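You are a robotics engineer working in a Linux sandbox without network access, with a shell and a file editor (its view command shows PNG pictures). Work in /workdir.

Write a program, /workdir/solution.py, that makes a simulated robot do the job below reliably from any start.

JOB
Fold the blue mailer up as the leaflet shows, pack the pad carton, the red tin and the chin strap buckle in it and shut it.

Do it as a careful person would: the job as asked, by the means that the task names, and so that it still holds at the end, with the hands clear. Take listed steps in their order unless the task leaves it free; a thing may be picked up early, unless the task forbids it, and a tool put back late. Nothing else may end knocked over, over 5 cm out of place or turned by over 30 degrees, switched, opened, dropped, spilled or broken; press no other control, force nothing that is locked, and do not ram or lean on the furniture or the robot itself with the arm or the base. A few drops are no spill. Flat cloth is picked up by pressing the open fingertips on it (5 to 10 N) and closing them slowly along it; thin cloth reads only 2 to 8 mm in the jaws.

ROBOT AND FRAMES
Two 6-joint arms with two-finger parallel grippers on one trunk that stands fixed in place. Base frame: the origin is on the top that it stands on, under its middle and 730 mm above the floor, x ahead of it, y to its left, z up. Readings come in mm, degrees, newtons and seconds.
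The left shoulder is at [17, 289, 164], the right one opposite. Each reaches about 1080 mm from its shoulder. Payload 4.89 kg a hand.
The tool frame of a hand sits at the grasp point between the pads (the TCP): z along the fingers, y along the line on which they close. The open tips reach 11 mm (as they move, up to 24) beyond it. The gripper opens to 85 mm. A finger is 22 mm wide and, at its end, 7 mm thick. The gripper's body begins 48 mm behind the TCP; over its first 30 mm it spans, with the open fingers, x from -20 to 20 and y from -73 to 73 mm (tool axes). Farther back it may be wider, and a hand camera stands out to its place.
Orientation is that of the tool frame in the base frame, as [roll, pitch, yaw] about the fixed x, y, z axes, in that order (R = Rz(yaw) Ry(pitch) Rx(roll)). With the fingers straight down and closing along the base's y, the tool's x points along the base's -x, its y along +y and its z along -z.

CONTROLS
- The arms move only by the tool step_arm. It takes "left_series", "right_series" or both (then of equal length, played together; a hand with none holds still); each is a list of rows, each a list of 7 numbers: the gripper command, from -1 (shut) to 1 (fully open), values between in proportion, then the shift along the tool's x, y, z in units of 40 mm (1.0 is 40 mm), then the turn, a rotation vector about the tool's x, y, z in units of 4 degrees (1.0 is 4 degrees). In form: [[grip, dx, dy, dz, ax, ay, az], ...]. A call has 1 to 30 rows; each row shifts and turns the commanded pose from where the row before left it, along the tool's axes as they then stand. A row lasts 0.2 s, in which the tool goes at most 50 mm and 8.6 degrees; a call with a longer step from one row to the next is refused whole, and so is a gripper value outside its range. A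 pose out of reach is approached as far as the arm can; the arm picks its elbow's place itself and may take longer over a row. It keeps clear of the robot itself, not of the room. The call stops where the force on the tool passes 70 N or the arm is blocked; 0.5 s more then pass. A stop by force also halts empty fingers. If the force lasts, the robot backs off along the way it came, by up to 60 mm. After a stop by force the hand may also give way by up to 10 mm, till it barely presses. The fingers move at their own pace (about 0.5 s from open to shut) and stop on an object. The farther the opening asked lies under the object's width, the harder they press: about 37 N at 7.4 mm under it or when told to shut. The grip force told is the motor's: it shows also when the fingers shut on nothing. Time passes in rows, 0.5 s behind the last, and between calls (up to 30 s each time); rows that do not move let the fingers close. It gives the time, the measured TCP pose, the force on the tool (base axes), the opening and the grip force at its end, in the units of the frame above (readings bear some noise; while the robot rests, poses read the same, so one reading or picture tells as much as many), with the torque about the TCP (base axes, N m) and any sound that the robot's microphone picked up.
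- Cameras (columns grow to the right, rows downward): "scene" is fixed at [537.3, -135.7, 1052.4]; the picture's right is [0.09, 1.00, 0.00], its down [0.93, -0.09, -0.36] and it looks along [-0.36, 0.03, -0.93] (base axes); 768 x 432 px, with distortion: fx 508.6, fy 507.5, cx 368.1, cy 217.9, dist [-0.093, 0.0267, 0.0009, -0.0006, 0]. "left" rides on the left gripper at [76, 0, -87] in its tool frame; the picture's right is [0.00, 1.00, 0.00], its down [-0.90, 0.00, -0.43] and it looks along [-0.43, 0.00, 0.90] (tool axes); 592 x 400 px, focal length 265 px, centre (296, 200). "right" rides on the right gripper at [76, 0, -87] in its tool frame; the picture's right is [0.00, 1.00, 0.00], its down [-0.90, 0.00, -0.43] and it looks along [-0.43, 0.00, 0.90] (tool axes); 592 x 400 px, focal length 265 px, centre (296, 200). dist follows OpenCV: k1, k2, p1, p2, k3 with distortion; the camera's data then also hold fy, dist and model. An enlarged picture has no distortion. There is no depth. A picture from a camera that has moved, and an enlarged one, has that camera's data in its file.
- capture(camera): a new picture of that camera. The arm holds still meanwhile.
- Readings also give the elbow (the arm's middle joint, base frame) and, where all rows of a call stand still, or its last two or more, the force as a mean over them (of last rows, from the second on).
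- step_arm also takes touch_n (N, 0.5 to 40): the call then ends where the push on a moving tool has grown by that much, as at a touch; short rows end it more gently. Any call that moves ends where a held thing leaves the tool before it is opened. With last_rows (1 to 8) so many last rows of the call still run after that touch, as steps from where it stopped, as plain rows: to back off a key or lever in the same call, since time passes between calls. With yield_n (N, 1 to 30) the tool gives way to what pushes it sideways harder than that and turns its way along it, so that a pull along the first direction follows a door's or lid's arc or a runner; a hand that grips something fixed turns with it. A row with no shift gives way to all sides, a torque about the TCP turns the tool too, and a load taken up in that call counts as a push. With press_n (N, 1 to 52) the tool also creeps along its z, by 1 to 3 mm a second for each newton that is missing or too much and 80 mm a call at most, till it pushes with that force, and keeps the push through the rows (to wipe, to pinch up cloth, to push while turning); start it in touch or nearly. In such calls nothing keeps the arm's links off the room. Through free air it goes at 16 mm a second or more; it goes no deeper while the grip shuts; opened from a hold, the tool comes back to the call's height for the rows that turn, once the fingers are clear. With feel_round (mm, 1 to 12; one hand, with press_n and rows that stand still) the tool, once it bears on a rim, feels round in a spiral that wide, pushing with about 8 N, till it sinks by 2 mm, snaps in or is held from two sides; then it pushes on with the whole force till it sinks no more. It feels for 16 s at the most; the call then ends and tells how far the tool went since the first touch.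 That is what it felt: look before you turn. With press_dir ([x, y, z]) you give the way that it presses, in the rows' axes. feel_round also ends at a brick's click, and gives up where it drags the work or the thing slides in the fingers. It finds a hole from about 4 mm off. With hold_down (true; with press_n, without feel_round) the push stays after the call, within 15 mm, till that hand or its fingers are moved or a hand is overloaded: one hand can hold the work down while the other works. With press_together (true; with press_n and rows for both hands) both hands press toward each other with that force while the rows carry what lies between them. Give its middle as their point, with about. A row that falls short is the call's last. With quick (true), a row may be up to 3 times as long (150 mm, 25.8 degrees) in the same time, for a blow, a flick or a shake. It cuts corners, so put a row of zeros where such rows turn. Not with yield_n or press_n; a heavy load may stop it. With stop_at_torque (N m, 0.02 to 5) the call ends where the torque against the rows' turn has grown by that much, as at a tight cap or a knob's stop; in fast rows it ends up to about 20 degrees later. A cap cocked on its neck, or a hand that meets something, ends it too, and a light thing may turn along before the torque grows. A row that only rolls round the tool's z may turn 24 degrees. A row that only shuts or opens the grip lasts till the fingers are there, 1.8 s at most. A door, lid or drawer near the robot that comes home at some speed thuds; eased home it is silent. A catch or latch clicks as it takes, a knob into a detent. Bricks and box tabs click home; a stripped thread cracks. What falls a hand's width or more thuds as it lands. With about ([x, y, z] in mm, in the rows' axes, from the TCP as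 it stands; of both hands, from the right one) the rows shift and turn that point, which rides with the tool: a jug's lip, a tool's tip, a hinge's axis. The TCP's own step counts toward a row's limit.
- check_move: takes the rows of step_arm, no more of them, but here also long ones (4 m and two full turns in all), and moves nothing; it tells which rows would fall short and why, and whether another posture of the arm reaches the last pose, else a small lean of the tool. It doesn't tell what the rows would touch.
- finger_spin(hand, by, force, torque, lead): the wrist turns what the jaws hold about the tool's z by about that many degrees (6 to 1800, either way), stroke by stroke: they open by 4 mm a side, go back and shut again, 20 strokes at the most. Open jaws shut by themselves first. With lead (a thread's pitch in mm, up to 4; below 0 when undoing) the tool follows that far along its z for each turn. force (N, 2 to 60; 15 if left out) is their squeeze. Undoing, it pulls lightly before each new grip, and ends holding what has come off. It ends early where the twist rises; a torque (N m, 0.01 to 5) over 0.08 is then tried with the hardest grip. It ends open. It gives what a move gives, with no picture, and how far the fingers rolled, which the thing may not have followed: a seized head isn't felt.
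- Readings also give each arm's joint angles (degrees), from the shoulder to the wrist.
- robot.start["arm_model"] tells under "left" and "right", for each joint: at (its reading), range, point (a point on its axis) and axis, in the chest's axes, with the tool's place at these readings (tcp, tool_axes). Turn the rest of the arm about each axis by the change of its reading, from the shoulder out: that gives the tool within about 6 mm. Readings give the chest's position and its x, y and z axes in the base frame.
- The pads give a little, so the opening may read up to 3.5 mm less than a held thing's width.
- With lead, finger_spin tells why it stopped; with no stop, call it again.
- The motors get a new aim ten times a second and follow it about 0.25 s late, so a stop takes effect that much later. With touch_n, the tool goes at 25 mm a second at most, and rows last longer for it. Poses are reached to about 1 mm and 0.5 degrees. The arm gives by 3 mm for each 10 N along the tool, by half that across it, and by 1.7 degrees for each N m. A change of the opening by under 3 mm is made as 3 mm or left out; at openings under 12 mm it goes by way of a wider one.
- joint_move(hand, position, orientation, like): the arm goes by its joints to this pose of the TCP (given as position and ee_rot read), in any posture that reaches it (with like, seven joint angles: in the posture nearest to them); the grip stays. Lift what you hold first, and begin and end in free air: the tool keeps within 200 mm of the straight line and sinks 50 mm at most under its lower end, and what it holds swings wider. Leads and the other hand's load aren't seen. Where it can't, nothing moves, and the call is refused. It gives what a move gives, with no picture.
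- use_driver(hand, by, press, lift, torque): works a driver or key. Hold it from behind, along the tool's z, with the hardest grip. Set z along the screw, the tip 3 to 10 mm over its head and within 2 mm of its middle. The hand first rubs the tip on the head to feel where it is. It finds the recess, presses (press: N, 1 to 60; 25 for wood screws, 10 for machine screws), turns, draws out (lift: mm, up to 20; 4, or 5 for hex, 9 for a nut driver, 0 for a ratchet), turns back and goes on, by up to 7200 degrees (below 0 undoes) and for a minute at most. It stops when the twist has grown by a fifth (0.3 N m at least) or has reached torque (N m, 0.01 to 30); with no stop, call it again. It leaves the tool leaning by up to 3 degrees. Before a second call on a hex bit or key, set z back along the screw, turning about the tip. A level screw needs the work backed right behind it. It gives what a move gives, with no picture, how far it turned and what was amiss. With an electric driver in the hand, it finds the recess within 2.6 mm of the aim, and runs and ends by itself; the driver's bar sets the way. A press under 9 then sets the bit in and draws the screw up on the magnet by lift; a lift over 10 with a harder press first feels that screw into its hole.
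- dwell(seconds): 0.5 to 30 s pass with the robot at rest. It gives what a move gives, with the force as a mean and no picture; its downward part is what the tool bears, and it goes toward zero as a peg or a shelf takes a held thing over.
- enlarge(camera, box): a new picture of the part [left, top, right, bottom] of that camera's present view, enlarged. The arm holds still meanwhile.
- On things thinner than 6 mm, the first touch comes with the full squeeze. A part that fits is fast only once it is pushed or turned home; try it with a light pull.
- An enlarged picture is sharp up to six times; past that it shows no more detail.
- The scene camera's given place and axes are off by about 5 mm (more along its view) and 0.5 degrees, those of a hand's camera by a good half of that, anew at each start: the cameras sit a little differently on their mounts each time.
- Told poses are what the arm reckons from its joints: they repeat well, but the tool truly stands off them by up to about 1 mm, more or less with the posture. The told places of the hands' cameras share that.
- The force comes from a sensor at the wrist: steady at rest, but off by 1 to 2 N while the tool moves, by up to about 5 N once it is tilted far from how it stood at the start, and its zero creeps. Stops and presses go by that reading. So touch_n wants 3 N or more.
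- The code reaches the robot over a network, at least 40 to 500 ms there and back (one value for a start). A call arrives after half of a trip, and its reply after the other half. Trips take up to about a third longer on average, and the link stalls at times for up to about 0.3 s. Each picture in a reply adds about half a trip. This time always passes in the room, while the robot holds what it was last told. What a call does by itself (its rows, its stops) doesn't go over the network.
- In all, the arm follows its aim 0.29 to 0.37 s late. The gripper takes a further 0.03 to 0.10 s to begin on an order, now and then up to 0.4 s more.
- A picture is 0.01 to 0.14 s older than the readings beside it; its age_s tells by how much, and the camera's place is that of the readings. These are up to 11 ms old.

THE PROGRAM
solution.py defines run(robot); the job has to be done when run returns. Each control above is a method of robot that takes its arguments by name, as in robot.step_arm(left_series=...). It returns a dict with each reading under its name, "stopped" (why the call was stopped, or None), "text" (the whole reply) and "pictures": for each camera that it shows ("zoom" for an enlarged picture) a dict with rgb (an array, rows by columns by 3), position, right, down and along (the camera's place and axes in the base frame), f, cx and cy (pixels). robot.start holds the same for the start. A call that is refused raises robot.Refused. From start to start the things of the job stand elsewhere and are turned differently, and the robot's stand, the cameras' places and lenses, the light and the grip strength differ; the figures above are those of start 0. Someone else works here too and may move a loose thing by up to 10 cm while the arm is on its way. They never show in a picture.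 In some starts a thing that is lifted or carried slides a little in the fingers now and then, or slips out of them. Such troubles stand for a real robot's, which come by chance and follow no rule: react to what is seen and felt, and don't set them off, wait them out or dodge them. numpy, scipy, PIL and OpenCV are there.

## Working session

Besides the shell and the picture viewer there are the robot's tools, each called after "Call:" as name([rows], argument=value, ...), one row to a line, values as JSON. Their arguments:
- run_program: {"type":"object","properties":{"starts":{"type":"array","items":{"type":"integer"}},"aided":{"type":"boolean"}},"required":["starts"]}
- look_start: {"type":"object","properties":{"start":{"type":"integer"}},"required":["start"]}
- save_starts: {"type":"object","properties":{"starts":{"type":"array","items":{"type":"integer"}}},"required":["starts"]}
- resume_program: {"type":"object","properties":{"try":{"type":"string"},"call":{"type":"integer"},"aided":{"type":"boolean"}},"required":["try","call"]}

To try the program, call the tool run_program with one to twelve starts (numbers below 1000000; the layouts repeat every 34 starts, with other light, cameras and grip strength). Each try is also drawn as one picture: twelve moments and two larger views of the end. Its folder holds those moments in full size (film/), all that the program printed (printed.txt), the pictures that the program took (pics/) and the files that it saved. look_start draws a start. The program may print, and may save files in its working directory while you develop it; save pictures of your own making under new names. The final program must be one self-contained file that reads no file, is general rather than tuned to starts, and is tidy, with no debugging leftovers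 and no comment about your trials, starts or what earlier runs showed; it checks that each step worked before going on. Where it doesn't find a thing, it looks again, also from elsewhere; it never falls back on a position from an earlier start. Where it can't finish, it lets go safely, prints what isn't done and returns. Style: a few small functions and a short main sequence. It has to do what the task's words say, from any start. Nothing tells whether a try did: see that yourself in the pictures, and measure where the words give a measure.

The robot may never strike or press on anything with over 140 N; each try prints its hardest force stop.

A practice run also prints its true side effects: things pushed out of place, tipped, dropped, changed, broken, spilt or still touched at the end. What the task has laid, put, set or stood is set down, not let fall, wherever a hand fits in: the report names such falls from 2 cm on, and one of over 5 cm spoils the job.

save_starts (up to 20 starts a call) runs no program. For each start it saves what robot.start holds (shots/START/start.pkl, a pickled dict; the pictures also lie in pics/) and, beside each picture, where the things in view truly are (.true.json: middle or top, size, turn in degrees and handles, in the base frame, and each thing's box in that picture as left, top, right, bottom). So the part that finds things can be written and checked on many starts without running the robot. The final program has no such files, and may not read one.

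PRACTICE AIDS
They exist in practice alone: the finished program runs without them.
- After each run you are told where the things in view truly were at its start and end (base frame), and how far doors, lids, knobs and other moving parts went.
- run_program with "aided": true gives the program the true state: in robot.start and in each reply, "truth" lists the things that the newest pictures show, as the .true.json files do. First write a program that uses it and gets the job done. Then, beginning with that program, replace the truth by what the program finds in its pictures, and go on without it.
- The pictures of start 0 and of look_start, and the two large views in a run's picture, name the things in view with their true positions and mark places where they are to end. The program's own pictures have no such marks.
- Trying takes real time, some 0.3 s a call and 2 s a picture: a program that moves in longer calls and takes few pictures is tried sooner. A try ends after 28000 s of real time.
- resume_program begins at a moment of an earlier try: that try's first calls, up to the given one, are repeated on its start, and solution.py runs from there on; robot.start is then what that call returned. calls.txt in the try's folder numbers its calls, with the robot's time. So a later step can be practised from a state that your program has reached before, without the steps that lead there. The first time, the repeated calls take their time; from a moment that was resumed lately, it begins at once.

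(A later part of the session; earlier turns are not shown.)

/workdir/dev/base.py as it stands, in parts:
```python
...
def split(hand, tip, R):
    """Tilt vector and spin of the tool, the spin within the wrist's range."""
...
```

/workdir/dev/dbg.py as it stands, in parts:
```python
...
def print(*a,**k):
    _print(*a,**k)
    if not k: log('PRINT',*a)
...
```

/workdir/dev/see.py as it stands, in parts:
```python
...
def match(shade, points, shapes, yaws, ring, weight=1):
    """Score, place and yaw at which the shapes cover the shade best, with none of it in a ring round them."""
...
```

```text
truly, at the start (base frame, mm): blue mailer middle [287.0, -54.0, 2.0], turned 97.0 degrees; pad carton middle [216.0, -365.0, 9.0], turned -136.0 degrees; blue mailer inside top [283.0, -55.0, 3.0], turned 97.0 degrees; red tin middle [156.0, 158.0, 9.0], turned -5.0 degrees; chin strap buckle middle [2.0, 209.0, 8.0], turned -143.0 degrees; blue mailer right front ear middle [358.0, 71.0, 2.0], turned to -0.0 degrees (shut 90.0, open 0.0); blue mailer front wall middle [374.0, -43.0, 2.0], turned to 0.0 degrees (shut 90.0, open 0.0); blue mailer right outer wall middle [271.0, 70.0, 2.0], turned to -0.0 degrees (shut 90.0, open 0.0)
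truly, at the end (base frame, mm): blue mailer middle [309.0, -51.0, 2.0], turned -76.0 degrees; pad carton middle [318.0, -103.0, 12.0], turned 15.0 degrees; blue mailer inside top [313.0, -50.0, 3.0], turned -76.0 degrees; red tin middle [319.0, 8.0, 12.0], turned 179.0 degrees; chin strap buckle middle [298.0, -41.0, 11.0], turned 13.0 degrees; blue mailer right wall top middle [330.0, -139.0, 65.0], turned to 88.1 degrees (shut 90.0, open 0.0); blue mailer right outer wall middle [331.0, -142.0, 33.0], turned to 89.6 degrees (shut 90.0, open 0.0); blue mailer right lid wing middle [330.0, -130.0, 39.0], turned to 90.2 degrees (shut 90.0, open 0.0); blue mailer right inner wall middle [329.0, -135.0, 34.0], turned to 91.3 degrees (shut 90.0, open 0.0); blue mailer right front ear middle [299.0, -146.0, 32.0], turned to 89.5 degrees (shut 90.0, open 0.0); blue mailer lid middle [309.0, -51.0, 62.0], turned to 91.5 degrees (shut 90.0, open 0.0); blue mailer back wall middle [363.0, -38.0, 33.0], turned to 90.9 degrees (shut 90.0, open 0.0); blue mailer left wall top middle [287.0, 36.0, 65.0], turned to 87.8 degrees (shut 90.0, open 0.0); blue mailer tuck flap middle [257.0, -64.0, 32.0], turned to 88.1 degrees (shut 90.0, open 0.0); blue mailer front wall middle [254.0, -65.0, 33.0], turned to 89.3 degrees (shut 90.0, open 0.0); blue mailer left outer wall middle [286.0, 40.0, 33.0], turned to 89.6 degrees (shut 90.0, open 0.0)
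truly, parts that move: blue mailer right front ear turns from 90 (shut) to 0 (open) degrees: -0 at the start, -25.5 to 143.6 on the way, 89.5 at the end; blue mailer front wall turns from 90 (shut) to 0 (open) degrees: 0 at the start, 0 to 145.7 on the way, 89.3 at the end; blue mailer right outer wall turns from 90 (shut) to 0 (open) degrees: -0 at the start, -0 to 90.4 on the way, 89.6 at the end; blue mailer left inner wall turns from 90 (shut) to 0 (open) degrees: 0 at the start, 0 to 108.2 on the way, 91.5 at the end; blue mailer left front ear turns from 90 (shut) to 0 (open) degrees: -0 at the start, -25.5 to 144.2 on the way, 89.5 at the end; blue mailer left wall top turns from 90 (shut) to 0 (open) degrees: 0 at the start, -0.7 to 99.5 on the way, 87.8 at the end; blue mailer left outer wall turns from 90 (shut) to 0 (open) degrees: -0 at the start, -0 to 90.4 on the way, 89.6 at the end; blue mailer right back ear turns from 90 (shut) to 0 (open) degrees: 0 at the start, -41 to 144.3 on the way, 89.5 at the end
The mailer is folded, packed and shut.

start 407: the program ran to its end; ended at 1164 s after 422 calls; force stops 0; side effects: none; picture: runs/070_start407/film.png
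truly, at the start (base frame, mm): blue mailer middle [207.0, -77.0, 2.0], turned 126.0 degrees; pad carton middle [264.0, -371.0, 9.0], turned -43.0 degrees; blue mailer inside top [204.0, -80.0, 3.0], turned 126.0 degrees; red tin middle [204.0, 171.0, 9.0], turned -177.0 degrees; chin strap buckle middle [201.0, 266.0, 8.0], turned 75.0 degrees; blue mailer left inner wall middle [321.0, -235.0, 2.0], turned to 0.0 degrees (shut 90.0, open 0.0); blue mailer left wall top middle [301.0, -207.0, 2.0], turned to 0.0 degrees (shut 90.0, open 0.0); blue mailer left front ear middle [345.0, -120.0, 2.0], turned to -0.0 degrees (shut 90.0, open 0.0); blue mailer left outer wall middle [281.0, -179.0, 2.0], turned to -0.0 degrees (shut 90.0, open 0.0); blue mailer left back ear middle [204.0, -221.0, 2.0], turned to 0.0 degrees (shut 90.0, open 0.0)
truly, at the end (base frame, mm): blue mailer middle [309.0, -52.0, 2.0], turned -76.0 degrees; pad carton middle [322.0, -101.0, 12.0], turned -162.0 degrees; blue mailer inside top [312.0, -51.0, 3.0], turned -76.0 degrees; red tin middle [318.0, 6.0, 12.0], turned 70.0 degrees; chin strap buckle middle [300.0, -43.0, 11.0], turned -166.0 degrees; blue mailer right wall top middle [330.0, -139.0, 65.0], turned to 89.0 degrees (shut 90.0, open 0.0); blue mailer right outer wall middle [331.0, -142.0, 33.0], turned to 89.6 degrees (shut 90.0, open 0.0); blue mailer right lid wing middle [329.0, -130.0, 39.0], turned to 92.0 degrees (shut 90.0, open 0.0); blue mailer right inner wall middle [329.0, -135.0, 34.0], turned to 90.3 degrees (shut 90.0, open 0.0); blue mailer right front ear middle [299.0, -147.0, 32.0], turned to 89.5 degrees (shut 90.0, open 0.0); blue mailer lid middle [309.0, -51.0, 62.0], turned to 91.5 degrees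 (shut 90.0, open 0.0); blue mailer back wall middle [363.0, -38.0, 33.0], turned to 90.9 degrees (shut 90.0, open 0.0); blue mailer left wall top middle [287.0, 36.0, 65.0], turned to 87.7 degrees (shut 90.0, open 0.0); blue mailer tuck flap middle [256.0, -65.0, 32.0], turned to 88.1 degrees (shut 90.0, open 0.0); blue mailer front wall middle [253.0, -65.0, 33.0], turned to 89.3 degrees (shut 90.0, open 0.0); blue mailer left outer wall middle [286.0, 39.0, 33.0], turned to 89.6 degrees (shut 90.0, open 0.0)
truly, parts that move: blue mailer left inner wall turns from 90 (shut) to 0 (open) degrees: 0 at the start, 0 to 110.2 on the way, 91.6 at the end; blue mailer left wall top turns from 90 (shut) to 0 (open) degrees: 0 at the start, -0.8 to 99.5 on the way, 87.7 at the end; blue mailer left front ear turns from 90 (shut) to 0 (open) degrees: -0 at the start, -23.8 to 144.2 on the way, 89.5 at the end; blue mailer left outer wall turns from 90 (shut) to 0 (open) degrees: -0 at the start, -0 to 90.4 on the way, 89.6 at the end; blue mailer left back ear turns from 90 (shut) to 0 (open) degrees: 0 at the start, -42.2 to 145.2 on the way, 89.5 at the end; blue mailer right front ear turns from 90 (shut) to 0 (open) degrees: -0 at the start, -23.8 to 144 on the way, 89.5 at the end; blue mailer front wall turns from 90 (shut) to 0 (open) degrees: 0 at the start, 0 to 145.1 on the way, 89.3 at the end; blue mailer right outer wall turns from 90 (shut) to 0 (open) degrees: -0 at the start, -0 to 90.4 on the way, 89.6 at the end
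The mailer is folded, packed and shut.

start 408: the program ran to its end; ended at 1114 s after 422 calls; force stops 0; side effects: none; picture: runs/070_start408/film.png
truly, at the start (base frame, mm): blue mailer middle [175.0, -87.0, 2.0], turned 60.0 degrees; pad carton middle [214.0, -429.0, 9.0], turned 128.0 degrees; blue mailer inside top [171.0, -85.0, 3.0], turned 60.0 degrees; red tin middle [255.0, 253.0, 9.0], turned 139.0 degrees; chin strap buckle middle [161.0, 295.0, 8.0], turned -29.0 degrees; vice screw bar middle [380.0, 428.0, 216.0], turned to -0.0 degrees (shut 0.0, open 200.0); vice jaw middle [380.0, 502.0, 240.0], slid to -0.0 (shut 0.0, open 80.0); blue mailer right inner wall middle [272.0, 81.0, 2.0], turned to 0.0 degrees (shut 90.0, open 0.0); blue mailer right front ear middle [307.0, -31.0, 2.0], turned to -0.0 degrees (shut 90.0, open 0.0); blue mailer right wall top middle [255.0, 51.0, 2.0], turned to 0.0 degrees (shut 90.0, open 0.0)
truly, at the end (base frame, mm): blue mailer middle [259.0, -52.0, 2.0], turned -76.0 degrees; pad carton middle [271.0, -101.0, 12.0], turned -161.0 degrees; blue mailer inside top [263.0, -51.0, 3.0], turned -76.0 degrees; red tin middle [264.0, 8.0, 12.0], turned -49.0 degrees; chin strap buckle middle [249.0, -41.0, 11.0], turned -165.0 degrees; vice screw bar middle [380.0, 428.0, 216.0], turned to -0.0 degrees (shut 0.0, open 200.0); vice jaw middle [380.0, 502.0, 240.0], slid to -0.0 (shut 0.0, open 80.0); blue mailer right wall top middle [281.0, -139.0, 65.0], turned to 87.4 degrees (shut 90.0, open 0.0); blue mailer right outer wall middle [282.0, -142.0, 33.0], turned to 89.6 degrees (shut 90.0, open 0.0); blue mailer right lid wing middle [280.0, -130.0, 39.0], turned to 91.2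 degrees (shut 90.0, open 0.0); blue mailer right inner wall middle [280.0, -135.0, 34.0], turned to 92.0 degrees (shut 90.0, open 0.0); blue mailer right front ear middle [250.0, -147.0, 32.0], turned to 89.5 degrees (shut 90.0, open 0.0); blue mailer lid middle [260.0, -52.0, 62.0], turned to 91.5 degrees (shut 90.0, open 0.0); blue mailer back wall middle [314.0, -38.0, 33.0], turned to 90.9 degrees (shut 90.0, open 0.0); blue mailer left wall top middle [238.0, 36.0, 65.0], turned to 87.6 degrees (shut 90.0, open 0.0); blue mailer tuck flap middle [207.0, -65.0, 32.0], turned to 88.1 degrees (shut 90.0, open 0.0)
truly, parts that move: vice screw bar turns from 0 (shut) to 200 (open) degrees: -0 at the start, -0 to -0 on the way, -0 at the end; vice jaw slides from 0 (shut) to 80 (open) mm: -0 at the start, -0 to -0 on the way, -0 at the end; blue mailer right inner wall turns from 90 (shut) to 0 (open) degrees: 0 at the start, 0 to 110.2 on the way, 92 at the end; blue mailer right front ear turns from 90 (shut) to 0 (open) degrees: -0 at the start, -27.9 to 145.6 on the way, 89.5 at the end; blue mailer right wall top turns from 90 (shut) to 0 (open) degrees: 0 at the start, 0 to 98.8 on the way, 87.4 at the end; blue mailer right outer wall turns from 90 (shut) to 0 (open) degrees: -0 at the start, -0 to 90.4 on the way, 89.6 at the end; blue mailer right back ear turns from 90 (shut) to 0 (open) degrees: 0 at the start, -40.3 to 144.8 on the way, 89.5 at the end; blue mailer right lid wing turns from 90 (shut) to 0 (open) degrees: 0 at the start, -0.5 to 156.2 on the way, 91.2 at the end
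The mailer is folded, packed and shut.

start 409: the program ran to its end; ended at 987 s after 419 calls; force stops 0; side effects: none; picture: runs/070_start409/film.png
truly, at the start (base frame, mm): blue mailer middle [194.0, -32.0, 2.0], turned 75.0 degrees; pad carton middle [13.0, -264.0, 9.0], turned -53.0 degrees; blue mailer inside top [191.0, -31.0, 3.0], turned 75.0 degrees; red tin middle [192.0, 347.0, 9.0], turned 174.0 degrees; chin strap buckle middle [277.0, 378.0, 8.0], turned 140.0 degrees; vice screw bar middle [380.0, 528.0, 216.0], turned to -0.0 degrees (shut 0.0, open 200.0); vice jaw middle [380.0, 603.0, 240.0], slid to -0.0 (shut 0.0, open 80.0); sanding block middle [710.0, 728.0, 185.0], turned -6.0 degrees; blue mailer right front ear middle [308.0, 56.0, 2.0], turned to -0.0 degrees (shut 90.0, open 0.0); blue mailer front wall middle [279.0, -55.0, 2.0], turned to 0.0 degrees (shut 90.0, open 0.0); blue mailer left front ear middle [248.0, -166.0, 2.0], turned to -0.0 degrees (shut 90.0, open 0.0); blue mailer right outer wall middle [227.0, 88.0, 2.0], turned to -0.0 degrees (shut 90.0, open 0.0); blue mailer right wall top middle [236.0, 122.0, 2.0], turned to 0.0 degrees (shut 90.0, open 0.0); blue mailer right inner wall middle [245.0, 155.0, 2.0], turned to 0.0 degrees (shut 90.0, open 0.0); left finishing bench drawer middle [671.0, 796.0, 48.0], slid to 0.0 (shut 0.0, open 415.0); masking tape middle [615.0, 888.0, 183.0], turned -90.0 degrees
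truly, at the end (base frame, mm): blue mailer middle [258.0, -50.0, 2.0], turned -76.0 degrees; pad carton middle [268.0, -102.0, 12.0], turned 16.0 degrees; blue mailer inside top [262.0, -49.0, 3.0], turned -76.0 degrees; red tin middle [266.0, 9.0, 12.0], turned -54.0 degrees; chin strap buckle middle [248.0, -42.0, 11.0], turned 13.0 degrees; vice screw bar middle [380.0, 528.0, 216.0], turned to -0.0 degrees (shut 0.0, open 200.0); vice jaw middle [380.0, 603.0, 240.0], slid to -0.0 (shut 0.0, open 80.0); blue mailer right wall top middle [280.0, -138.0, 65.0], turned to 85.9 degrees (shut 90.0, open 0.0); blue mailer right outer wall middle [281.0, -141.0, 33.0], turned to 89.6 degrees (shut 90.0, open 0.0); blue mailer right lid wing middle [279.0, -130.0, 39.0], turned to 90.2 degrees (shut 90.0, open 0.0); blue mailer right inner wall middle [279.0, -134.0, 34.0], turned to 93.4 degrees (shut 90.0, open 0.0); blue mailer right front ear middle [249.0, -145.0, 32.0], turned to 89.5 degrees (shut 90.0, open 0.0); blue mailer lid middle [259.0, -50.0, 62.0], turned to 91.5 degrees (shut 90.0, open 0.0); blue mailer back wall middle [313.0, -37.0, 33.0], turned to 90.9 degrees (shut 90.0, open 0.0); blue mailer left wall top middle [237.0, 37.0, 65.0], turned to 87.2 degrees (shut 90.0, open 0.0); blue mailer tuck flap middle [206.0, -63.0, 32.0], turned to 88.1 degrees (shut 90.0, open 0.0)
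truly, parts that move: vice screw bar turns from 0 (shut) to 200 (open) degrees: -0 at the start, -0 to -0 on the way, -0 at the end; vice jaw slides from 0 (shut) to 80 (open) mm: -0 at the start, -0 to -0 on the way, -0 at the end; blue mailer right front ear turns from 90 (shut) to 0 (open) degrees: -0 at the start, -27.4 to 143.7 on the way, 89.5 at the end; blue mailer front wall turns from 90 (shut) to 0 (open) degrees: 0 at the start, 0 to 146.3 on the way, 89.4 at the end; blue mailer left front ear turns from 90 (shut) to 0 (open) degrees: -0 at the start, -27.4 to 145 on the way, 89.5 at the end; blue mailer right outer wall turns from 90 (shut) to 0 (open) degrees: -0 at the start, -0 to 90.4 on the way, 89.6 at the end; blue mailer right wall top turns from 90 (shut) to 0 (open) degrees: 0 at the start, 0 to 98.6 on the way, 85.9 at the end; blue mailer right inner wall turns from 90 (shut) to 0 (open) degrees: 0 at the start, 0 to 110 on the way, 93.4 at the end
The mailer is folded, packed and shut.

start 410: the program ran to its end; ended at 971 s after 410 calls; force stops 0; side effects: none; picture: runs/070_start410/film.png
truly, at the start (base frame, mm): blue mailer middle [228.0, -16.0, 2.0], turned 87.0 degrees; pad carton middle [262.0, -329.0, 9.0], turned -100.0 degrees; blue mailer inside top [224.0, -16.0, 3.0], turned 87.0 degrees; red tin middle [214.0, 319.0, 9.0], turned 8.0 degrees; chin strap buckle middle [90.0, 266.0, 8.0], turned 80.0 degrees; blue mailer right front ear middle [319.0, 95.0, 2.0], turned to -0.0 degrees (shut 90.0, open 0.0); blue mailer right inner wall middle [236.0, 178.0, 2.0], turned to 0.0 degrees (shut 90.0, open 0.0); blue mailer right wall top middle [235.0, 144.0, 2.0], turned to 0.0 degrees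 (shut 90.0, open 0.0); blue mailer right outer wall middle [233.0, 109.0, 2.0], turned to -0.0 degrees (shut 90.0, open 0.0); blue mailer left front ear middle [309.0, -135.0, 2.0], turned to -0.0 degrees (shut 90.0, open 0.0); blue mailer front wall middle [315.0, -20.0, 2.0], turned to 0.0 degrees (shut 90.0, open 0.0)
truly, at the end (base frame, mm): blue mailer middle [308.0, -50.0, 2.0], turned -76.0 degrees; pad carton middle [320.0, -101.0, 12.0], turned 19.0 degrees; blue mailer inside top [312.0, -49.0, 3.0], turned -76.0 degrees; red tin middle [319.0, 9.0, 12.0], turned -120.0 degrees; chin strap buckle middle [299.0, -40.0, 11.0], turned -165.0 degrees; blue mailer right wall top middle [330.0, -138.0, 65.0], turned to 87.0 degrees (shut 90.0, open 0.0); blue mailer right outer wall middle [331.0, -141.0, 33.0], turned to 89.6 degrees (shut 90.0, open 0.0); blue mailer right lid wing middle [329.0, -129.0, 39.0], turned to 90.8 degrees (shut 90.0, open 0.0); blue mailer right inner wall middle [329.0, -134.0, 34.0], turned to 92.3 degrees (shut 90.0, open 0.0); blue mailer right front ear middle [299.0, -146.0, 32.0], turned to 89.5 degrees (shut 90.0, open 0.0); blue mailer lid middle [309.0, -50.0, 62.0], turned to 91.5 degrees (shut 90.0, open 0.0); blue mailer back wall middle [363.0, -37.0, 33.0], turned to 90.9 degrees (shut 90.0, open 0.0); blue mailer left wall top middle [287.0, 37.0, 65.0], turned to 87.6 degrees (shut 90.0, open 0.0); blue mailer tuck flap middle [256.0, -63.0, 32.0], turned to 88.1 degrees (shut 90.0, open 0.0); blue mailer front wall middle [253.0, -64.0, 33.0], turned to 89.4 degrees (shut 90.0, open 0.0); blue mailer left outer wall middle [286.0, 40.0, 33.0], turned to 89.6 degrees (shut 90.0, open 0.0)
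truly, parts that move: blue mailer right front ear turns from 90 (shut) to 0 (open) degrees: -0 at the start, -24.3 to 144.5 on the way, 89.5 at the end; blue mailer right inner wall turns from 90 (shut) to 0 (open) degrees: 0 at the start, 0 to 109.5 on the way, 92.3 at the end; blue mailer right wall top turns from 90 (shut) to 0 (open) degrees: 0 at the start, 0 to 98.4 on the way, 87 at the end; blue mailer right outer wall turns from 90 (shut) to 0 (open) degrees: -0 at the start, -0 to 90.4 on the way, 89.6 at the end; blue mailer left front ear turns from 90 (shut) to 0 (open) degrees: -0 at the start, -24.3 to 144.7 on the way, 89.5 at the end; blue mailer front wall turns from 90 (shut) to 0 (open) degrees: 0 at the start, 0 to 145.3 on the way, 89.4 at the end; blue mailer left inner wall turns from 90 (shut) to 0 (open) degrees: 0 at the start, 0 to 109.6 on the way, 91.7 at the end; blue mailer right back ear turns from 90 (shut) to 0 (open) degrees: 0 at the start, -39.9 to 144.1 on the way, 89.5 at the end
The mailer is folded, packed and shut.

start 411: the program ran to its end; ended at 1090 s after 410 calls; force stops 0; side effects: none; picture: runs/070_start411/film.png
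truly, at the start (base frame, mm): blue mailer middle [253.0, -30.0, 2.0], turned 91.0 degrees; pad carton middle [-5.0, -256.0, 9.0], turned 95.0 degrees; blue mailer inside top [249.0, -31.0, 3.0], turned 91.0 degrees; red tin middle [170.0, 230.0, 9.0], turned -98.0 degrees; chin strap buckle middle [241.0, 331.0, 8.0], turned -136.0 degrees; blue mailer left front ear middle [342.0, -143.0, 2.0], turned to -0.0 degrees (shut 90.0, open 0.0); blue mailer front wall middle [341.0, -28.0, 2.0], turned to -0.0 degrees (shut 90.0, open 0.0); blue mailer right front ear middle [337.0, 87.0, 2.0], turned to -0.0 degrees (shut 90.0, open 0.0); blue mailer left outer wall middle [256.0, -155.0, 2.0], turned to -0.0 degrees (shut 90.0, open 0.0); blue mailer left wall top middle [257.0, -190.0, 2.0], turned to 0.0 degrees (shut 90.0, open 0.0); blue mailer left inner wall middle [258.0, -224.0, 2.0], turned to 0.0 degrees (shut 90.0, open 0.0); blue mailer right inner wall middle [248.0, 164.0, 2.0], turned to 0.0 degrees (shut 90.0, open 0.0)
truly, at the end (base frame, mm): blue mailer middle [262.0, -51.0, 2.0], turned -76.0 degrees; pad carton middle [272.0, -102.0, 12.0], turned -165.0 degrees; blue mailer inside top [266.0, -50.0, 3.0], turned -76.0 degrees; red tin middle [271.0, 6.0, 12.0], turned -163.0 degrees; chin strap buckle middle [251.0, -42.0, 11.0], turned 14.0 degrees; blue mailer right wall top middle [283.0, -139.0, 65.0], turned to 87.3 degrees (shut 90.0, open 0.0); blue mailer right outer wall middle [284.0, -142.0, 33.0], turned to 89.6 degrees (shut 90.0, open 0.0); blue mailer right lid wing middle [282.0, -130.0, 39.0], turned to 91.0 degrees (shut 90.0, open 0.0); blue mailer right inner wall middle [282.0, -135.0, 34.0], turned to 92.1 degrees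 (shut 90.0, open 0.0); blue mailer right front ear middle [253.0, -146.0, 32.0], turned to 89.5 degrees (shut 90.0, open 0.0); blue mailer lid middle [263.0, -51.0, 62.0], turned to 91.5 degrees (shut 90.0, open 0.0); blue mailer back wall middle [317.0, -38.0, 33.0], turned to 90.9 degrees (shut 90.0, open 0.0); blue mailer left wall top middle [241.0, 36.0, 65.0], turned to 87.1 degrees (shut 90.0, open 0.0); blue mailer tuck flap middle [210.0, -64.0, 32.0], turned to 88.1 degrees (shut 90.0, open 0.0); blue mailer front wall middle [207.0, -65.0, 33.0], turned to 89.5 degrees (shut 90.0, open 0.0); blue mailer left outer wall middle [240.0, 40.0, 33.0], turned to 89.6 degrees (shut 90.0, open 0.0)
truly, parts that move: blue mailer left front ear turns from 90 (shut) to 0 (open) degrees: -0 at the start, -25.7 to 144.3 on the way, 89.5 at the end; blue mailer front wall turns from 90 (shut) to 0 (open) degrees: -0 at the start, -0 to 145.7 on the way, 89.5 at the end; blue mailer right front ear turns from 90 (shut) to 0 (open) degrees: -0 at the start, -25.7 to 143.6 on the way, 89.5 at the end; blue mailer left outer wall turns from 90 (shut) to 0 (open) degrees: -0 at the start, -0 to 90.4 on the way, 89.6 at the end; blue mailer left wall top turns from 90 (shut) to 0 (open) degrees: 0 at the start, -0.8 to 99.5 on the way, 87.1 at the end; blue mailer left inner wall turns from 90 (shut) to 0 (open) degrees: 0 at the start, 0 to 108 on the way, 92.3 at the end; blue mailer right inner wall turns from 90 (shut) to 0 (open) degrees: 0 at the start, 0 to 109.6 on the way, 92.1 at the end; blue mailer right wall top turns from 90 (shut) to 0 (open) degrees: 0 at the start, 0 to 99.1 on the way, 87.3 at the end
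The mailer is folded, packed and shut.
```

```bash
cd /workdir; grep -rl "broken" runs --include=*.txt | head; for s in 400 405; do echo == $s; cat runs/070_start$s/printed.txt; awk '{printf "%s:%s:%s ", $1,$2,substr($4,1,1)}' runs/070_start$s/calls.txt | cut -c1-5200; echo; done
```

```text
== 400
The mailer is folded, packed and shut.
1:3.3:s 2:6.9:s 3:7.1:c 4:10.9:s 5:11.0:c 6:14.6:s 7:14.7:c 8:18.1:s 9:18.4:c 10:22.2:s 11:22.4:c 12:26.1:s 13:26.3:c 14:29.9:s 15:30.1:c 16:33.4:s 17:33.6:c 18:46.7:s 19:52.5:s 20:53.9:s 21:58.0:s 22:58.1:c 23:59.9:s 24:62.1:s 25:64.1:s 26:66.3:s 27:67.3:s 28:69.5:s 29:71.1:s 30:73.1:s 31:73.3:c 32:77.4:s 33:79.2:s 34:80.7:s 35:84.0:s 36:85.4:s 37:88.0:s 38:88.1:c 39:90.1:s 40:92.3:s 41:94.3:s 42:96.7:s 43:97.7:s 44:100.1:s 45:101.7:s 46:103.7:s 47:103.9:c 48:107.4:s 49:111.4:s 50:112.8:s 51:114.6:s 52:121.2:s 53:121.4:c 54:128.3:s 55:129.6:s 56:132.4:s 57:133.6:s 58:135.8:s 59:137.6:s 60:139.4:s 61:141.2:s 62:143.0:s 63:144.8:s 64:146.5:s 65:147.7:s 66:149.1:s 67:150.5:s 68:152.3:s 69:154.3:s 70:158.3:s 71:164.0:d 72:166.6:s 73:167.6:s 74:169.4:s 75:172.1:s 76:173.3:s 77:175.3:s 78:178.1:s 79:184.7:s 80:184.9:c 81:190.1:s 82:191.5:s 83:192.9:s 84:194.3:s 85:201.2:s 86:204.6:s 87:207.0:s 88:208.6:s 89:212.0:s 90:212.2:c 91:216.9:s 92:218.3:s 93:222.5:s 94:223.9:s 95:225.7:s 96:231.9:s 97:236.3:s 98:239.0:d 99:242.4:s 100:243.6:s 101:246.0:s 102:247.4:s 103:249.2:s 104:254.2:s 105:270.9:d 106:273.9:s 107:276.3:s 108:278.8:s 109:282.1:s 110:283.4:s 111:285.4:s 112:288.2:s 113:290.4:s 114:290.6:c 115:293.6:s 116:297.8:s 117:299.2:s 118:301.0:s 119:303.3:s 120:303.5:c 121:308.0:s 122:309.4:s 123:310.6:s 124:315.6:s 125:321.3:d 126:323.7:s 127:324.9:s 128:326.9:s 129:328.3:s 130:329.5:s 131:336.4:s 132:337.4:s 133:343.0:d 134:345.8:s 135:347.1:s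 136:348.7:s 137:350.7:s 138:351.9:s 139:354.0:s 140:356.8:s 141:359.1:s 142:359.3:c 143:365.3:s 144:366.7:s 145:368.5:s 146:371.4:s 147:371.5:c 148:376.1:s 149:377.5:s 150:378.7:s 151:383.7:s 152:389.4:d 153:391.8:s 154:393.0:s 155:395.0:s 156:396.4:s 157:397.6:s 158:404.4:s 159:405.4:s 160:411.1:d 161:414.0:s 162:415.2:s 163:416.9:s 164:419.2:s 165:420.5:s 166:422.5:s 167:426.3:s 168:429.1:s 169:429.3:c 170:434.8:s 171:436.2:s 172:437.6:s 173:439.0:s 174:444.4:s 175:448.1:d 176:450.9:s 177:453.2:s 178:455.0:s 179:457.2:s 180:457.3:c 181:462.5:s 182:463.9:s 183:466.2:s 184:467.8:s 185:468.8:s 186:472.2:s 187:472.4:c 188:477.2:s 189:478.6:s 190:484.3:s 191:485.9:s 192:489.1:s 193:492.7:s 194:496.3:s 195:499.8:s 196:500.8:s 197:501.9:s 198:504.3:s 199:506.7:s 200:507.8:s 201:509.0:s 202:510.4:s 203:513.2:s 204:514.4:s 205:516.0:s 206:518.1:s 207:520.5:s 208:522.3:s 209:525.3:s 210:527.5:s 211:527.7:c 212:533.8:s 213:535.2:s 214:536.6:s 215:538.0:s 216:543.5:s 217:547.1:d 218:549.9:s 219:552.2:s 220:554.0:s 221:556.8:s 222:557.0:c 223:561.6:s 224:562.8:s 225:568.4:s 226:570.0:s 227:573.2:s 228:576.9:s 229:580.5:s 230:583.9:s 231:584.9:s 232:587.3:s 233:589.7:s 234:590.8:s 235:592.0:s 236:593.4:s 237:596.2:s 238:597.4:s 239:599.0:s 240:601.6:s 241:604.0:s 242:605.6:s 243:609.4:s 244:612.2:s 245:612.4:c 246:617.2:s 247:619.6:s 248:620.8:s 249:627.6:s 250:630.9:s 251:631.0:c 252:633.0:s 253:635.2:s 254:637.2:s 255:639.2:s 256:640.2:s 257:642.5:s 258:644.1:s 259:646.1:s 260:646.3:c 261:653.5:s 262:656.5:s 263:659.0:s 264:660.4:s 265:667.2:s 266:670.4:s 267:670.6:c 268:672.4:s 269:674.6:s 270:676.6:s 271:683.4:s 272:688.2:s 273:689.2:s 274:691.6:s 275:693.2:s 276:695.2:s 277:697.5:s 278:699.3:s 279:702.1:s 280:703.9:s 281:705.5:s 282:706.9:s 283:707.1:c 284:710.8:s 285:714.0:s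 286:715.4:s 287:721.6:s 288:721.8:c 289:723.4:s 290:725.6:s 291:727.6:s 292:734.5:s 293:737.3:s 294:738.3:s 295:740.7:s 296:742.3:s 297:744.3:s 298:746.5:s 299:748.3:s 300:751.1:s 301:753.0:s 302:754.8:s 303:756.2:s 304:756.4:c 305:759.3:s 306:760.7:s 307:764.1:s 308:764.3:c 309:766.3:s 310:768.5:s 311:770.5:s 312:776.5:s 313:777.5:s 314:779.9:s 315:781.9:s 316:784.0:s 317:785.6:s 318:787.0:s 319:787.2:c 320:790.5:s 321:795.4:s 322:796.8:s 323:798.2:s 324:800.2:s 325:803.6:s 326:805.5:s 327:808.3:s 328:808.5:c 329:813.6:s 330:815.0:s 331:820.8:s 332:822.4:s 333:827.0:d 334:831.2:s 335:833.6:s 336:836.0:s 337:838.5:s 338:840.0:s 339:842.9:s 340:845.7:s 341:845.9:c 342:851.0:s 343:852.4:s 344:854.2:s 345:855.6:s 346:859.6:s 347:861.4:s 348:863.8:s 349:864.0:c 350:869.1:s 351:870.5:s 352:872.1:s 353:873.5:s 354:879.7:s 355:883.4:d 356:886.8:s 357:889.6:s 358:892.8:s 359:894.4:s 360:897.2:s 361:899.1:s 362:902.3:s 363:904.7:s 364:904.9:c 365:907.8:s 366:912.0:s 367:913.4:s 368:915.2:s 369:916.6:s 370:917.9:s 371:919.7:s 372:922.1:s 373:922.2:c 374:927.4:s 375:928.8:s 376:934.6:s 377:936.1:s 378:940.9:d 379:944.9:s 380:947.3:s 381:949.8:s 382:952.6:s 383:954.4:s 384:957.6:s 385:960.1:s 386:960.2:c 387:963.2:s 388:967.4:s 389:968.8:s 390:970.6:s 391:972.0:s 392:974.1:s 393:976.9:s 394:978.5:s 395:982.1:s 396:982.3:c 397:987.3:s 398:988.7:s 399:990.5:s 400:992.9:s 401:993.1:c 402:997.7:s 403:999.1:s 404:1000.8:s 405:1008.3:s 406:1012.7:s 407:1014.1:s 408:1015.5:s 409:1018.3:s 410:1021.1:s 411:1022.7:s 412:1024.1:s 413:1027.7:s 414:1029.0:s 415:1030.8:s 416:1033.8:s 417:1036.0:s 418:1036.2:c 419:1041.0:s 420:1042.5:s 421:1045.3:s 422:1048.1:s 423:1049.7:s 424:1051.1:s 425:1054.7:s 

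== 405
The mailer is folded, packed and shut.
1:2.3:s 2:5.8:s 3:5.9:c 4:9.4:s 5:9.5:c 6:12.9:s 7:13.0:c 8:16.1:s 9:16.2:c 10:19.8:s 11:19.9:c 12:23.4:s 13:23.5:c 14:26.9:s 15:26.9:c 16:30.1:s 17:30.2:c 18:45.4:s 19:51.9:s 20:53.2:s 21:59.9:s 22:61.6:s 23:61.6:c 24:63.2:s 25:65.3:s 26:67.2:s 27:69.9:s 28:70.8:s 29:73.2:s 30:74.7:s 31:76.6:s 32:76.7:c 33:83.5:s 34:86.2:s 35:87.5:s 36:90.8:s 37:90.9:c 38:92.4:s 39:94.5:s 40:96.4:s 41:98.3:s 42:99.2:s 43:101.5:s 44:103.0:s 45:104.8:s 46:104.9:c 47:108.6:s 48:113.9:s 49:115.2:s 50:116.9:s 51:122.2:s 52:122.2:c 53:129.0:s 54:130.3:s 55:132.5:s 56:133.6:s 57:135.7:s 58:137.4:s 59:139.1:s 60:140.8:s 61:142.5:s 62:144.2:s 63:145.7:s 64:146.8:s 65:148.9:s 66:151.1:s 67:152.8:s 68:154.7:s 69:158.6:s 70:164.1:d 71:166.6:s 72:167.5:s 73:169.3:s 74:170.6:s 75:171.7:s 76:173.8:s 77:177.5:s 78:182.8:s 79:182.8:c 80:187.8:s 81:189.1:s 82:190.4:s 83:191.7:s 84:198.4:s 85:200.1:s 86:202.4:s 87:204.1:s 88:207.4:s 89:207.4:c 90:211.9:s 91:213.2:s 92:217.3:s 93:218.6:s 94:220.2:s 95:226.3:s 96:230.6:s 97:233.1:d 98:236.4:s 99:237.5:s 100:239.8:s 101:241.1:s 102:242.8:s 103:247.7:s 104:264.2:d 105:267.1:s 106:269.4:s 107:271.7:s 108:275.0:s 109:276.1:s 110:278.0:s 111:280.7:s 112:282.8:s 113:282.9:c 114:285.6:s 115:289.7:s 116:291.0:s 117:292.7:s 118:294.8:s 119:294.9:c 120:299.2:s 121:300.5:s 122:301.6:s 123:306.5:s 124:312.1:d 125:314.4:s 126:315.5:s 127:317.4:s 128:318.6:s 129:319.7:s 130:326.4:s 131:327.3:s 132:332.9:d 133:335.7:s 134:336.8:s 135:338.3:s 136:340.0:s 137:341.1:s 138:342.9:s 139:345.6:s 140:347.7:s 141:347.8:c 142:353.7:s 143:354.9:s 144:356.8:s 145:359.2:s 146:359.3:c 147:363.7:s 148:365.0:s 149:366.1:s 150:371.0:s 151:376.5:d 152:378.8:s 153:379.9:s 154:381.8:s 155:383.1:s 156:384.2:s 157:390.9:s 158:391.8:s 159:397.4:d 160:400.1:s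 161:401.1:s 162:402.6:s 163:404.8:s 164:405.8:s 165:407.7:s 166:411.4:s 167:413.9:s 168:414.0:c 169:419.3:s 170:420.6:s 171:421.9:s 172:423.2:s 173:428.5:s 174:432.1:d 175:434.8:s 176:436.9:s 177:438.7:s 178:440.8:s 179:440.9:c 180:445.8:s 181:447.1:s 182:449.2:s 183:450.6:s 184:451.5:s 185:454.9:s 186:454.9:c 187:459.6:s 188:460.9:s 189:466.4:s 190:467.9:s 191:471.0:s 192:474.5:s 193:478.0:s 194:480.7:s 195:481.7:s 196:484.0:s 197:486.3:s 198:487.2:s 199:488.3:s 200:489.6:s 201:492.4:s 202:493.5:s 203:495.0:s 204:496.7:s 205:499.0:s 206:500.8:s 207:503.5:s 208:505.6:s 209:505.6:c 210:511.6:s 211:512.9:s 212:514.1:s 213:515.5:s 214:520.7:s 215:524.3:d 216:527.0:s 217:529.1:s 218:530.8:s 219:533.3:s 220:533.4:c 221:538.2:s 222:539.3:s 223:544.8:s 224:546.4:s 225:549.5:s 226:552.9:s 227:556.5:s 228:559.2:s 229:560.1:s 230:562.4:s 231:564.7:s 232:565.6:s 233:566.7:s 234:568.0:s 235:570.7:s 236:571.8:s 237:573.3:s 238:575.8:s 239:578.0:s 240:579.5:s 241:583.2:s 242:585.7:s 243:585.8:c 244:589.9:s 245:592.2:s 246:593.3:s 247:598.2:s 248:598.2:c 249:600.0:s 250:602.1:s 251:604.0:s 252:607.5:s 253:608.4:s 254:610.7:s 255:612.2:s 256:614.1:s 257:614.1:c 258:618.3:s 259:620.8:s 260:622.1:s 261:625.8:s 262:625.8:c 263:629.6:s 264:632.0:s 265:633.3:s 266:637.0:s 267:637.1:c 268:638.8:s 269:640.9:s 270:642.8:s 271:648.7:s 272:649.6:s 273:651.9:s 274:653.4:s 275:655.3:s 276:657.3:s 277:659.0:s 278:661.7:s 279:663.4:s 280:664.9:s 281:666.2:s 282:666.3:c 283:669.8:s 284:672.9:s 285:674.2:s 286:680.9:s 287:682.2:s 288:682.3:c 289:683.7:s 290:685.8:s 291:687.7:s 292:694.4:s 293:698.3:s 294:699.2:s 295:701.5:s 296:703.0:s 297:704.9:s 298:707.0:s 299:708.6:s 300:711.4:s 301:713.0:s 302:714.5:s 303:715.8:s 304:715.9:c 305:718.6:s 306:719.9:s 307:723.6:s 308:723.6:c 309:725.2:s 310:727.3:s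 311:729.2:s 312:735.5:s 313:736.4:s 314:738.7:s 315:740.2:s 316:742.1:s 317:743.6:s 318:744.9:s 319:744.9:c 320:747.9:s 321:752.6:s 322:753.9:s 323:755.1:s 324:756.4:s 325:759.7:s 326:761.4:s 327:763.9:s 328:764.0:c 329:768.9:s 330:770.2:s 331:775.9:s 332:777.9:s 333:782.4:d 334:786.3:s 335:788.6:s 336:790.9:s 337:793.2:s 338:794.7:s 339:797.0:s 340:799.5:s 341:799.5:c 342:804.6:s 343:805.9:s 344:807.5:s 345:808.8:s 346:812.7:s 347:814.4:s 348:816.5:s 349:816.6:c 350:821.5:s 351:822.8:s 352:824.3:s 353:825.6:s 354:831.7:s 355:835.2:d 356:838.6:s 357:841.4:s 358:844.5:s 359:846.0:s 360:848.7:s 361:850.4:s 362:853.3:s 363:855.4:s 364:855.5:c 365:858.1:s 366:862.0:s 367:863.0:s 368:864.7:s 369:866.0:s 370:867.1:s 371:868.9:s 372:871.0:s 373:871.0:c 374:876.2:s 375:877.6:s 376:883.3:s 377:884.6:s 378:889.2:d 379:893.1:s 380:895.4:s 381:897.7:s 382:900.5:s 383:903.1:s 384:906.0:s 385:908.1:s 386:908.1:c 387:910.7:s 388:915.6:s 389:916.9:s 390:918.6:s 391:919.9:s 392:921.6:s 393:924.3:s 394:925.8:s 395:929.3:s 396:929.4:c 397:934.2:s 398:935.5:s 399:937.2:s 400:939.3:s 401:939.4:c 402:943.8:s 403:945.1:s 404:946.5:s 405:954.6:s 406:958.9:s 407:960.2:s 408:961.5:s 409:964.2:s 410:966.9:s 411:968.3:s 412:969.6:s 413:973.1:s 414:974.2:s 415:975.9:s 416:978.8:s 417:980.9:s 418:980.9:c 419:985.6:s 420:986.9:s 421:989.6:s 422:992.3:s 423:993.8:s 424:995.1:s 425:998.6:s 
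```

View /workdir/runs/070_start400/film.png

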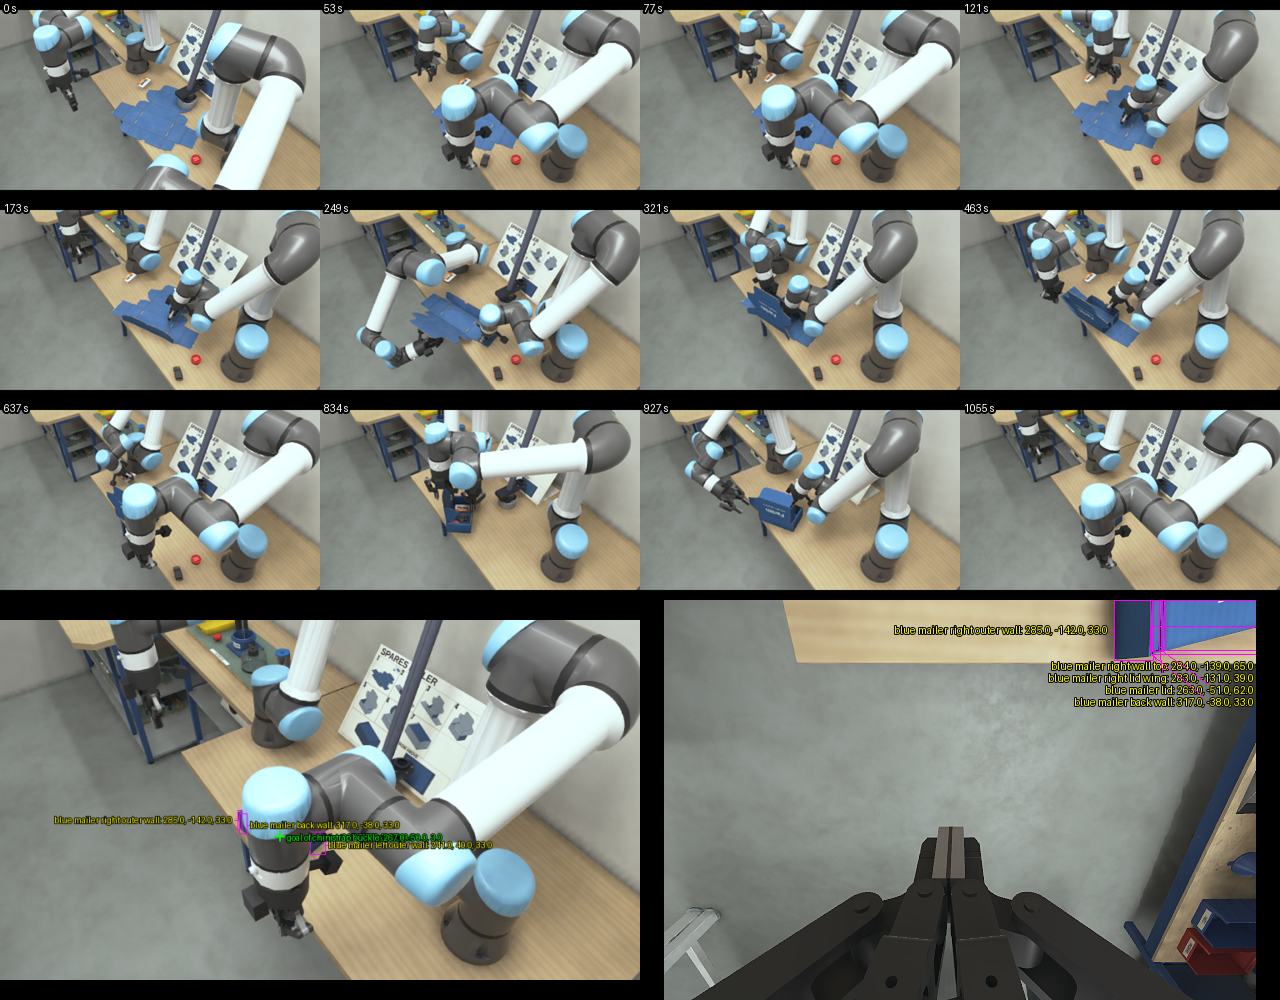

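```bash
cd /workdir && cat > solution.py <<'EOF'
def run(robot):
    s=robot.start
    print({k:s[k] for k in ('t','right_position','right_ee_rot','right_contact_force','right_finger_gap','right_finger_force','stopped') if k in s}, s.get('heard'))
EOF
```

```text
(no output)
```

Call:
resume_program(try="070_start400", call=270)

```text
start 400: the program ran to its end; ended at 677 s after 0 calls; force stops 0; side effects: spares pads broken; spares pads is still touched; picture: runs/071_start400/film.png
truly, at the start (base frame, mm): blue mailer middle [228.0, 17.0, 2.0], turned 119.0 degrees; pad carton middle [113.0, -259.0, 9.0], turned -159.0 degrees; blue mailer inside top [225.0, 15.0, 3.0], turned 119.0 degrees; red tin middle [191.0, 293.0, 9.0], turned 167.0 degrees; sanding block middle [710.0, 728.0, 185.0], turned -6.0 degrees; blue mailer left front ear middle [359.0, -42.0, 2.0], turned to -0.0 degrees (shut 90.0, open 0.0); left finishing bench drawer middle [671.0, 796.0, 48.0], slid to 0.0 (shut 0.0, open 415.0); blue mailer left inner wall middle [321.0, -153.0, 2.0], turned to 0.0 degrees (shut 90.0, open 0.0); blue mailer left wall top middle [305.0, -123.0, 2.0], turned to 0.0 degrees (shut 90.0, open 0.0); blue mailer left outer wall middle [288.0, -93.0, 2.0], turned to -0.0 degrees (shut 90.0, open 0.0); blue mailer front wall middle [305.0, 59.0, 2.0], turned to 0.0 degrees (shut 90.0, open 0.0)
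truly, at the end (base frame, mm): pad carton middle [243.0, -337.0, 12.0], turned -158.0 degrees; red tin middle [191.0, 293.0, 9.0], turned 167.0 degrees; chin strap buckle middle [297.0, 300.0, 8.0], turned -114.0 degrees; blue mailer right outer wall middle [305.0, -152.0, 33.0], turned to 89.6 degrees (shut 90.0, open 0.0); blue mailer right lid wing middle [364.0, -145.0, 120.0], turned to 0.6 degrees (shut 90.0, open 0.0); blue mailer back wall middle [331.0, -45.0, 33.0], turned to 89.3 degrees (shut 90.0, open 0.0); blue mailer lid middle [332.0, -45.0, 119.0], turned to -0.4 degrees (shut 90.0, open 0.0); blue mailer tuck flap middle [334.0, -44.0, 202.0], turned to -0.0 degrees (shut 90.0, open 0.0); blue mailer left outer wall middle [248.0, 27.0, 33.0], turned to 89.6 degrees (shut 90.0, open 0.0)
truly, parts that move: blue mailer left front ear turns from 90 (shut) to 0 (open) degrees: -0 at the start, -22.5 to 144.2 on the way, 89.5 at the end; left finishing bench drawer slides from 0 (shut) to 415 (open) mm: 0 at the start, 0 to 0 on the way, 0 at the end; blue mailer left inner wall turns from 90 (shut) to 0 (open) degrees: 0 at the start, 0 to 110.4 on the way, 90.9 at the end; blue mailer left wall top turns from 90 (shut) to 0 (open) degrees: 0 at the start, -0.8 to 99.5 on the way, 88.4 at the end; blue mailer left outer wall turns from 90 (shut) to 0 (open) degrees: -0 at the start, -0 to 90.4 on the way, 89.6 at the end; blue mailer front wall turns from 90 (shut) to 0 (open) degrees: 0 at the start, 0 to 144.6 on the way, 88.9 at the end; blue mailer right front ear turns from 90 (shut) to 0 (open) degrees: -0 at the start, -22.5 to 144.7 on the way, 89.5 at the end; blue mailer right outer wall turns from 90 (shut) to 0 (open) degrees: -0 at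 the start, -0 to 90.4 on the way, 89.6 at the end
{'t': 676.6, 'right_position': [246.5, -335.6, 29.8], 'right_ee_rot': [-180.0, 14.8, 22.1], 'right_contact_force': [-0.9, 0.6, 0.3], 'right_finger_gap': 43.7, 'right_finger_force': 40.6, 'stopped': None} None
```

```bash
cd /workdir && python3 - <<'EOF'
import glob,re
rows=[]
for f in sorted(glob.glob('runs/*/log.txt')):
    cur=None
    for l in open(f):
        if l.startswith('hold '): cur=l.strip()
        m=re.match(r'#(\d+) gripped ([\d.]+) .* g([\d.]+) ',l)
        if m and cur and 'carton' in cur:
            nums=re.findall(r'-?[\d.]+',cur.split(']')[0]); w=cur.split(']')[1].split()[0]
            rows.append((float(m[2]),float(m[3]),nums[-1],w,f.split('/')[1]))
rows.sort()
print(len(rows))
for r in rows[:3]+rows[-45:]: print(r)
EOF
```

```text
134
(0.1, 32.0, '15.', '48', '053_start15')
(0.2, 32.0, '15.', '48', '067_start289')
(19.8, 47.1, '15.', '48', '052_start24')
(36.9, 46.9, '15.', '48', '058_start11')
(37.1, 46.9, '-45.', '48', '058_start11')
(37.3, 75.1, '25.', '80', '045_start53')
(38.4, 44.5, '15.', '48', '044_start53')
(38.4, 46.7, '-45.', '48', '058_start26')
(38.5, 44.5, '15.', '48', '058_start26')
(38.6, 44.5, '-35.', '48', '066_start260')
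(38.6, 78.8, '35.', '80', '044_start41')
(38.8, 44.5, '15.', '48', '066_start260')
(38.8, 46.8, '15.', '48', '044_start41')
(38.8, 78.8, '35.', '80', '045_start41')
(38.9, 45.1, '15.', '48', '052_start23')
(38.9, 46.8, '15.', '48', '045_start41')
(39.0, 44.5, '35.', '48', '058_start26')
(39.1, 44.5, '15.', '48', '045_start53')
(39.3, 46.8, '15.', '48', '044_start41')
(39.4, 44.8, '15.', '48', '066_start242')
(39.6, 46.8, '15.', '48', '066_start240')
(39.7, 46.8, '15.', '48', '066_start240')
(39.9, 44.5, '15.', '48', '053_start10')
(40.0, 44.5, '15.', '48', '058_start10')
(40.3, 46.8, '15.', '48', '045_start35')
(40.4, 46.4, '15.', '48', '052_start70')
(40.5, 46.0, '15.', '48', '046_start73')
(40.6, 46.4, '15.', '48', '052_start70')
(40.7, 46.4, '15.', '48', '044_start35')
(41.0, 46.0, '15.', '48', '052_start73')
(41.0, 46.8, '25.', '48', '045_start35')
(41.0, 76.4, '25.', '80', '046_start73')
(41.0, 76.4, '25.', '80', '052_start73')
(41.0, 76.8, '25.', '80', '046_start73')
(41.1, 46.4, '15.', '48', '046_start70')
(41.1, 76.4, '25.', '80', '052_start73')
(41.2, 46.8, '15.', '48', '058_start58')
(41.2, 46.8, '35.', '48', '044_start35')
(41.3, 46.4, '15.', '48', '046_start70')
(41.3, 46.8, '25.', '48', '044_start35')
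(41.4, 44.4, '15.', '48', '052_start4')
(42.2, 45.6, '-45.', '48', '064_start204')
(42.5, 45.2, '15.', '48', '064_start204')
(42.6, 46.8, '-35.', '48', '064_start219')
(42.7, 46.8, '15.', '48', '064_start219')
(43.7, 44.4, '25.', '48', '064_start232')
(43.9, 44.4, '15.', '48', '064_start232')
(44.2, 44.4, '25.', '48', '064_start232')
```

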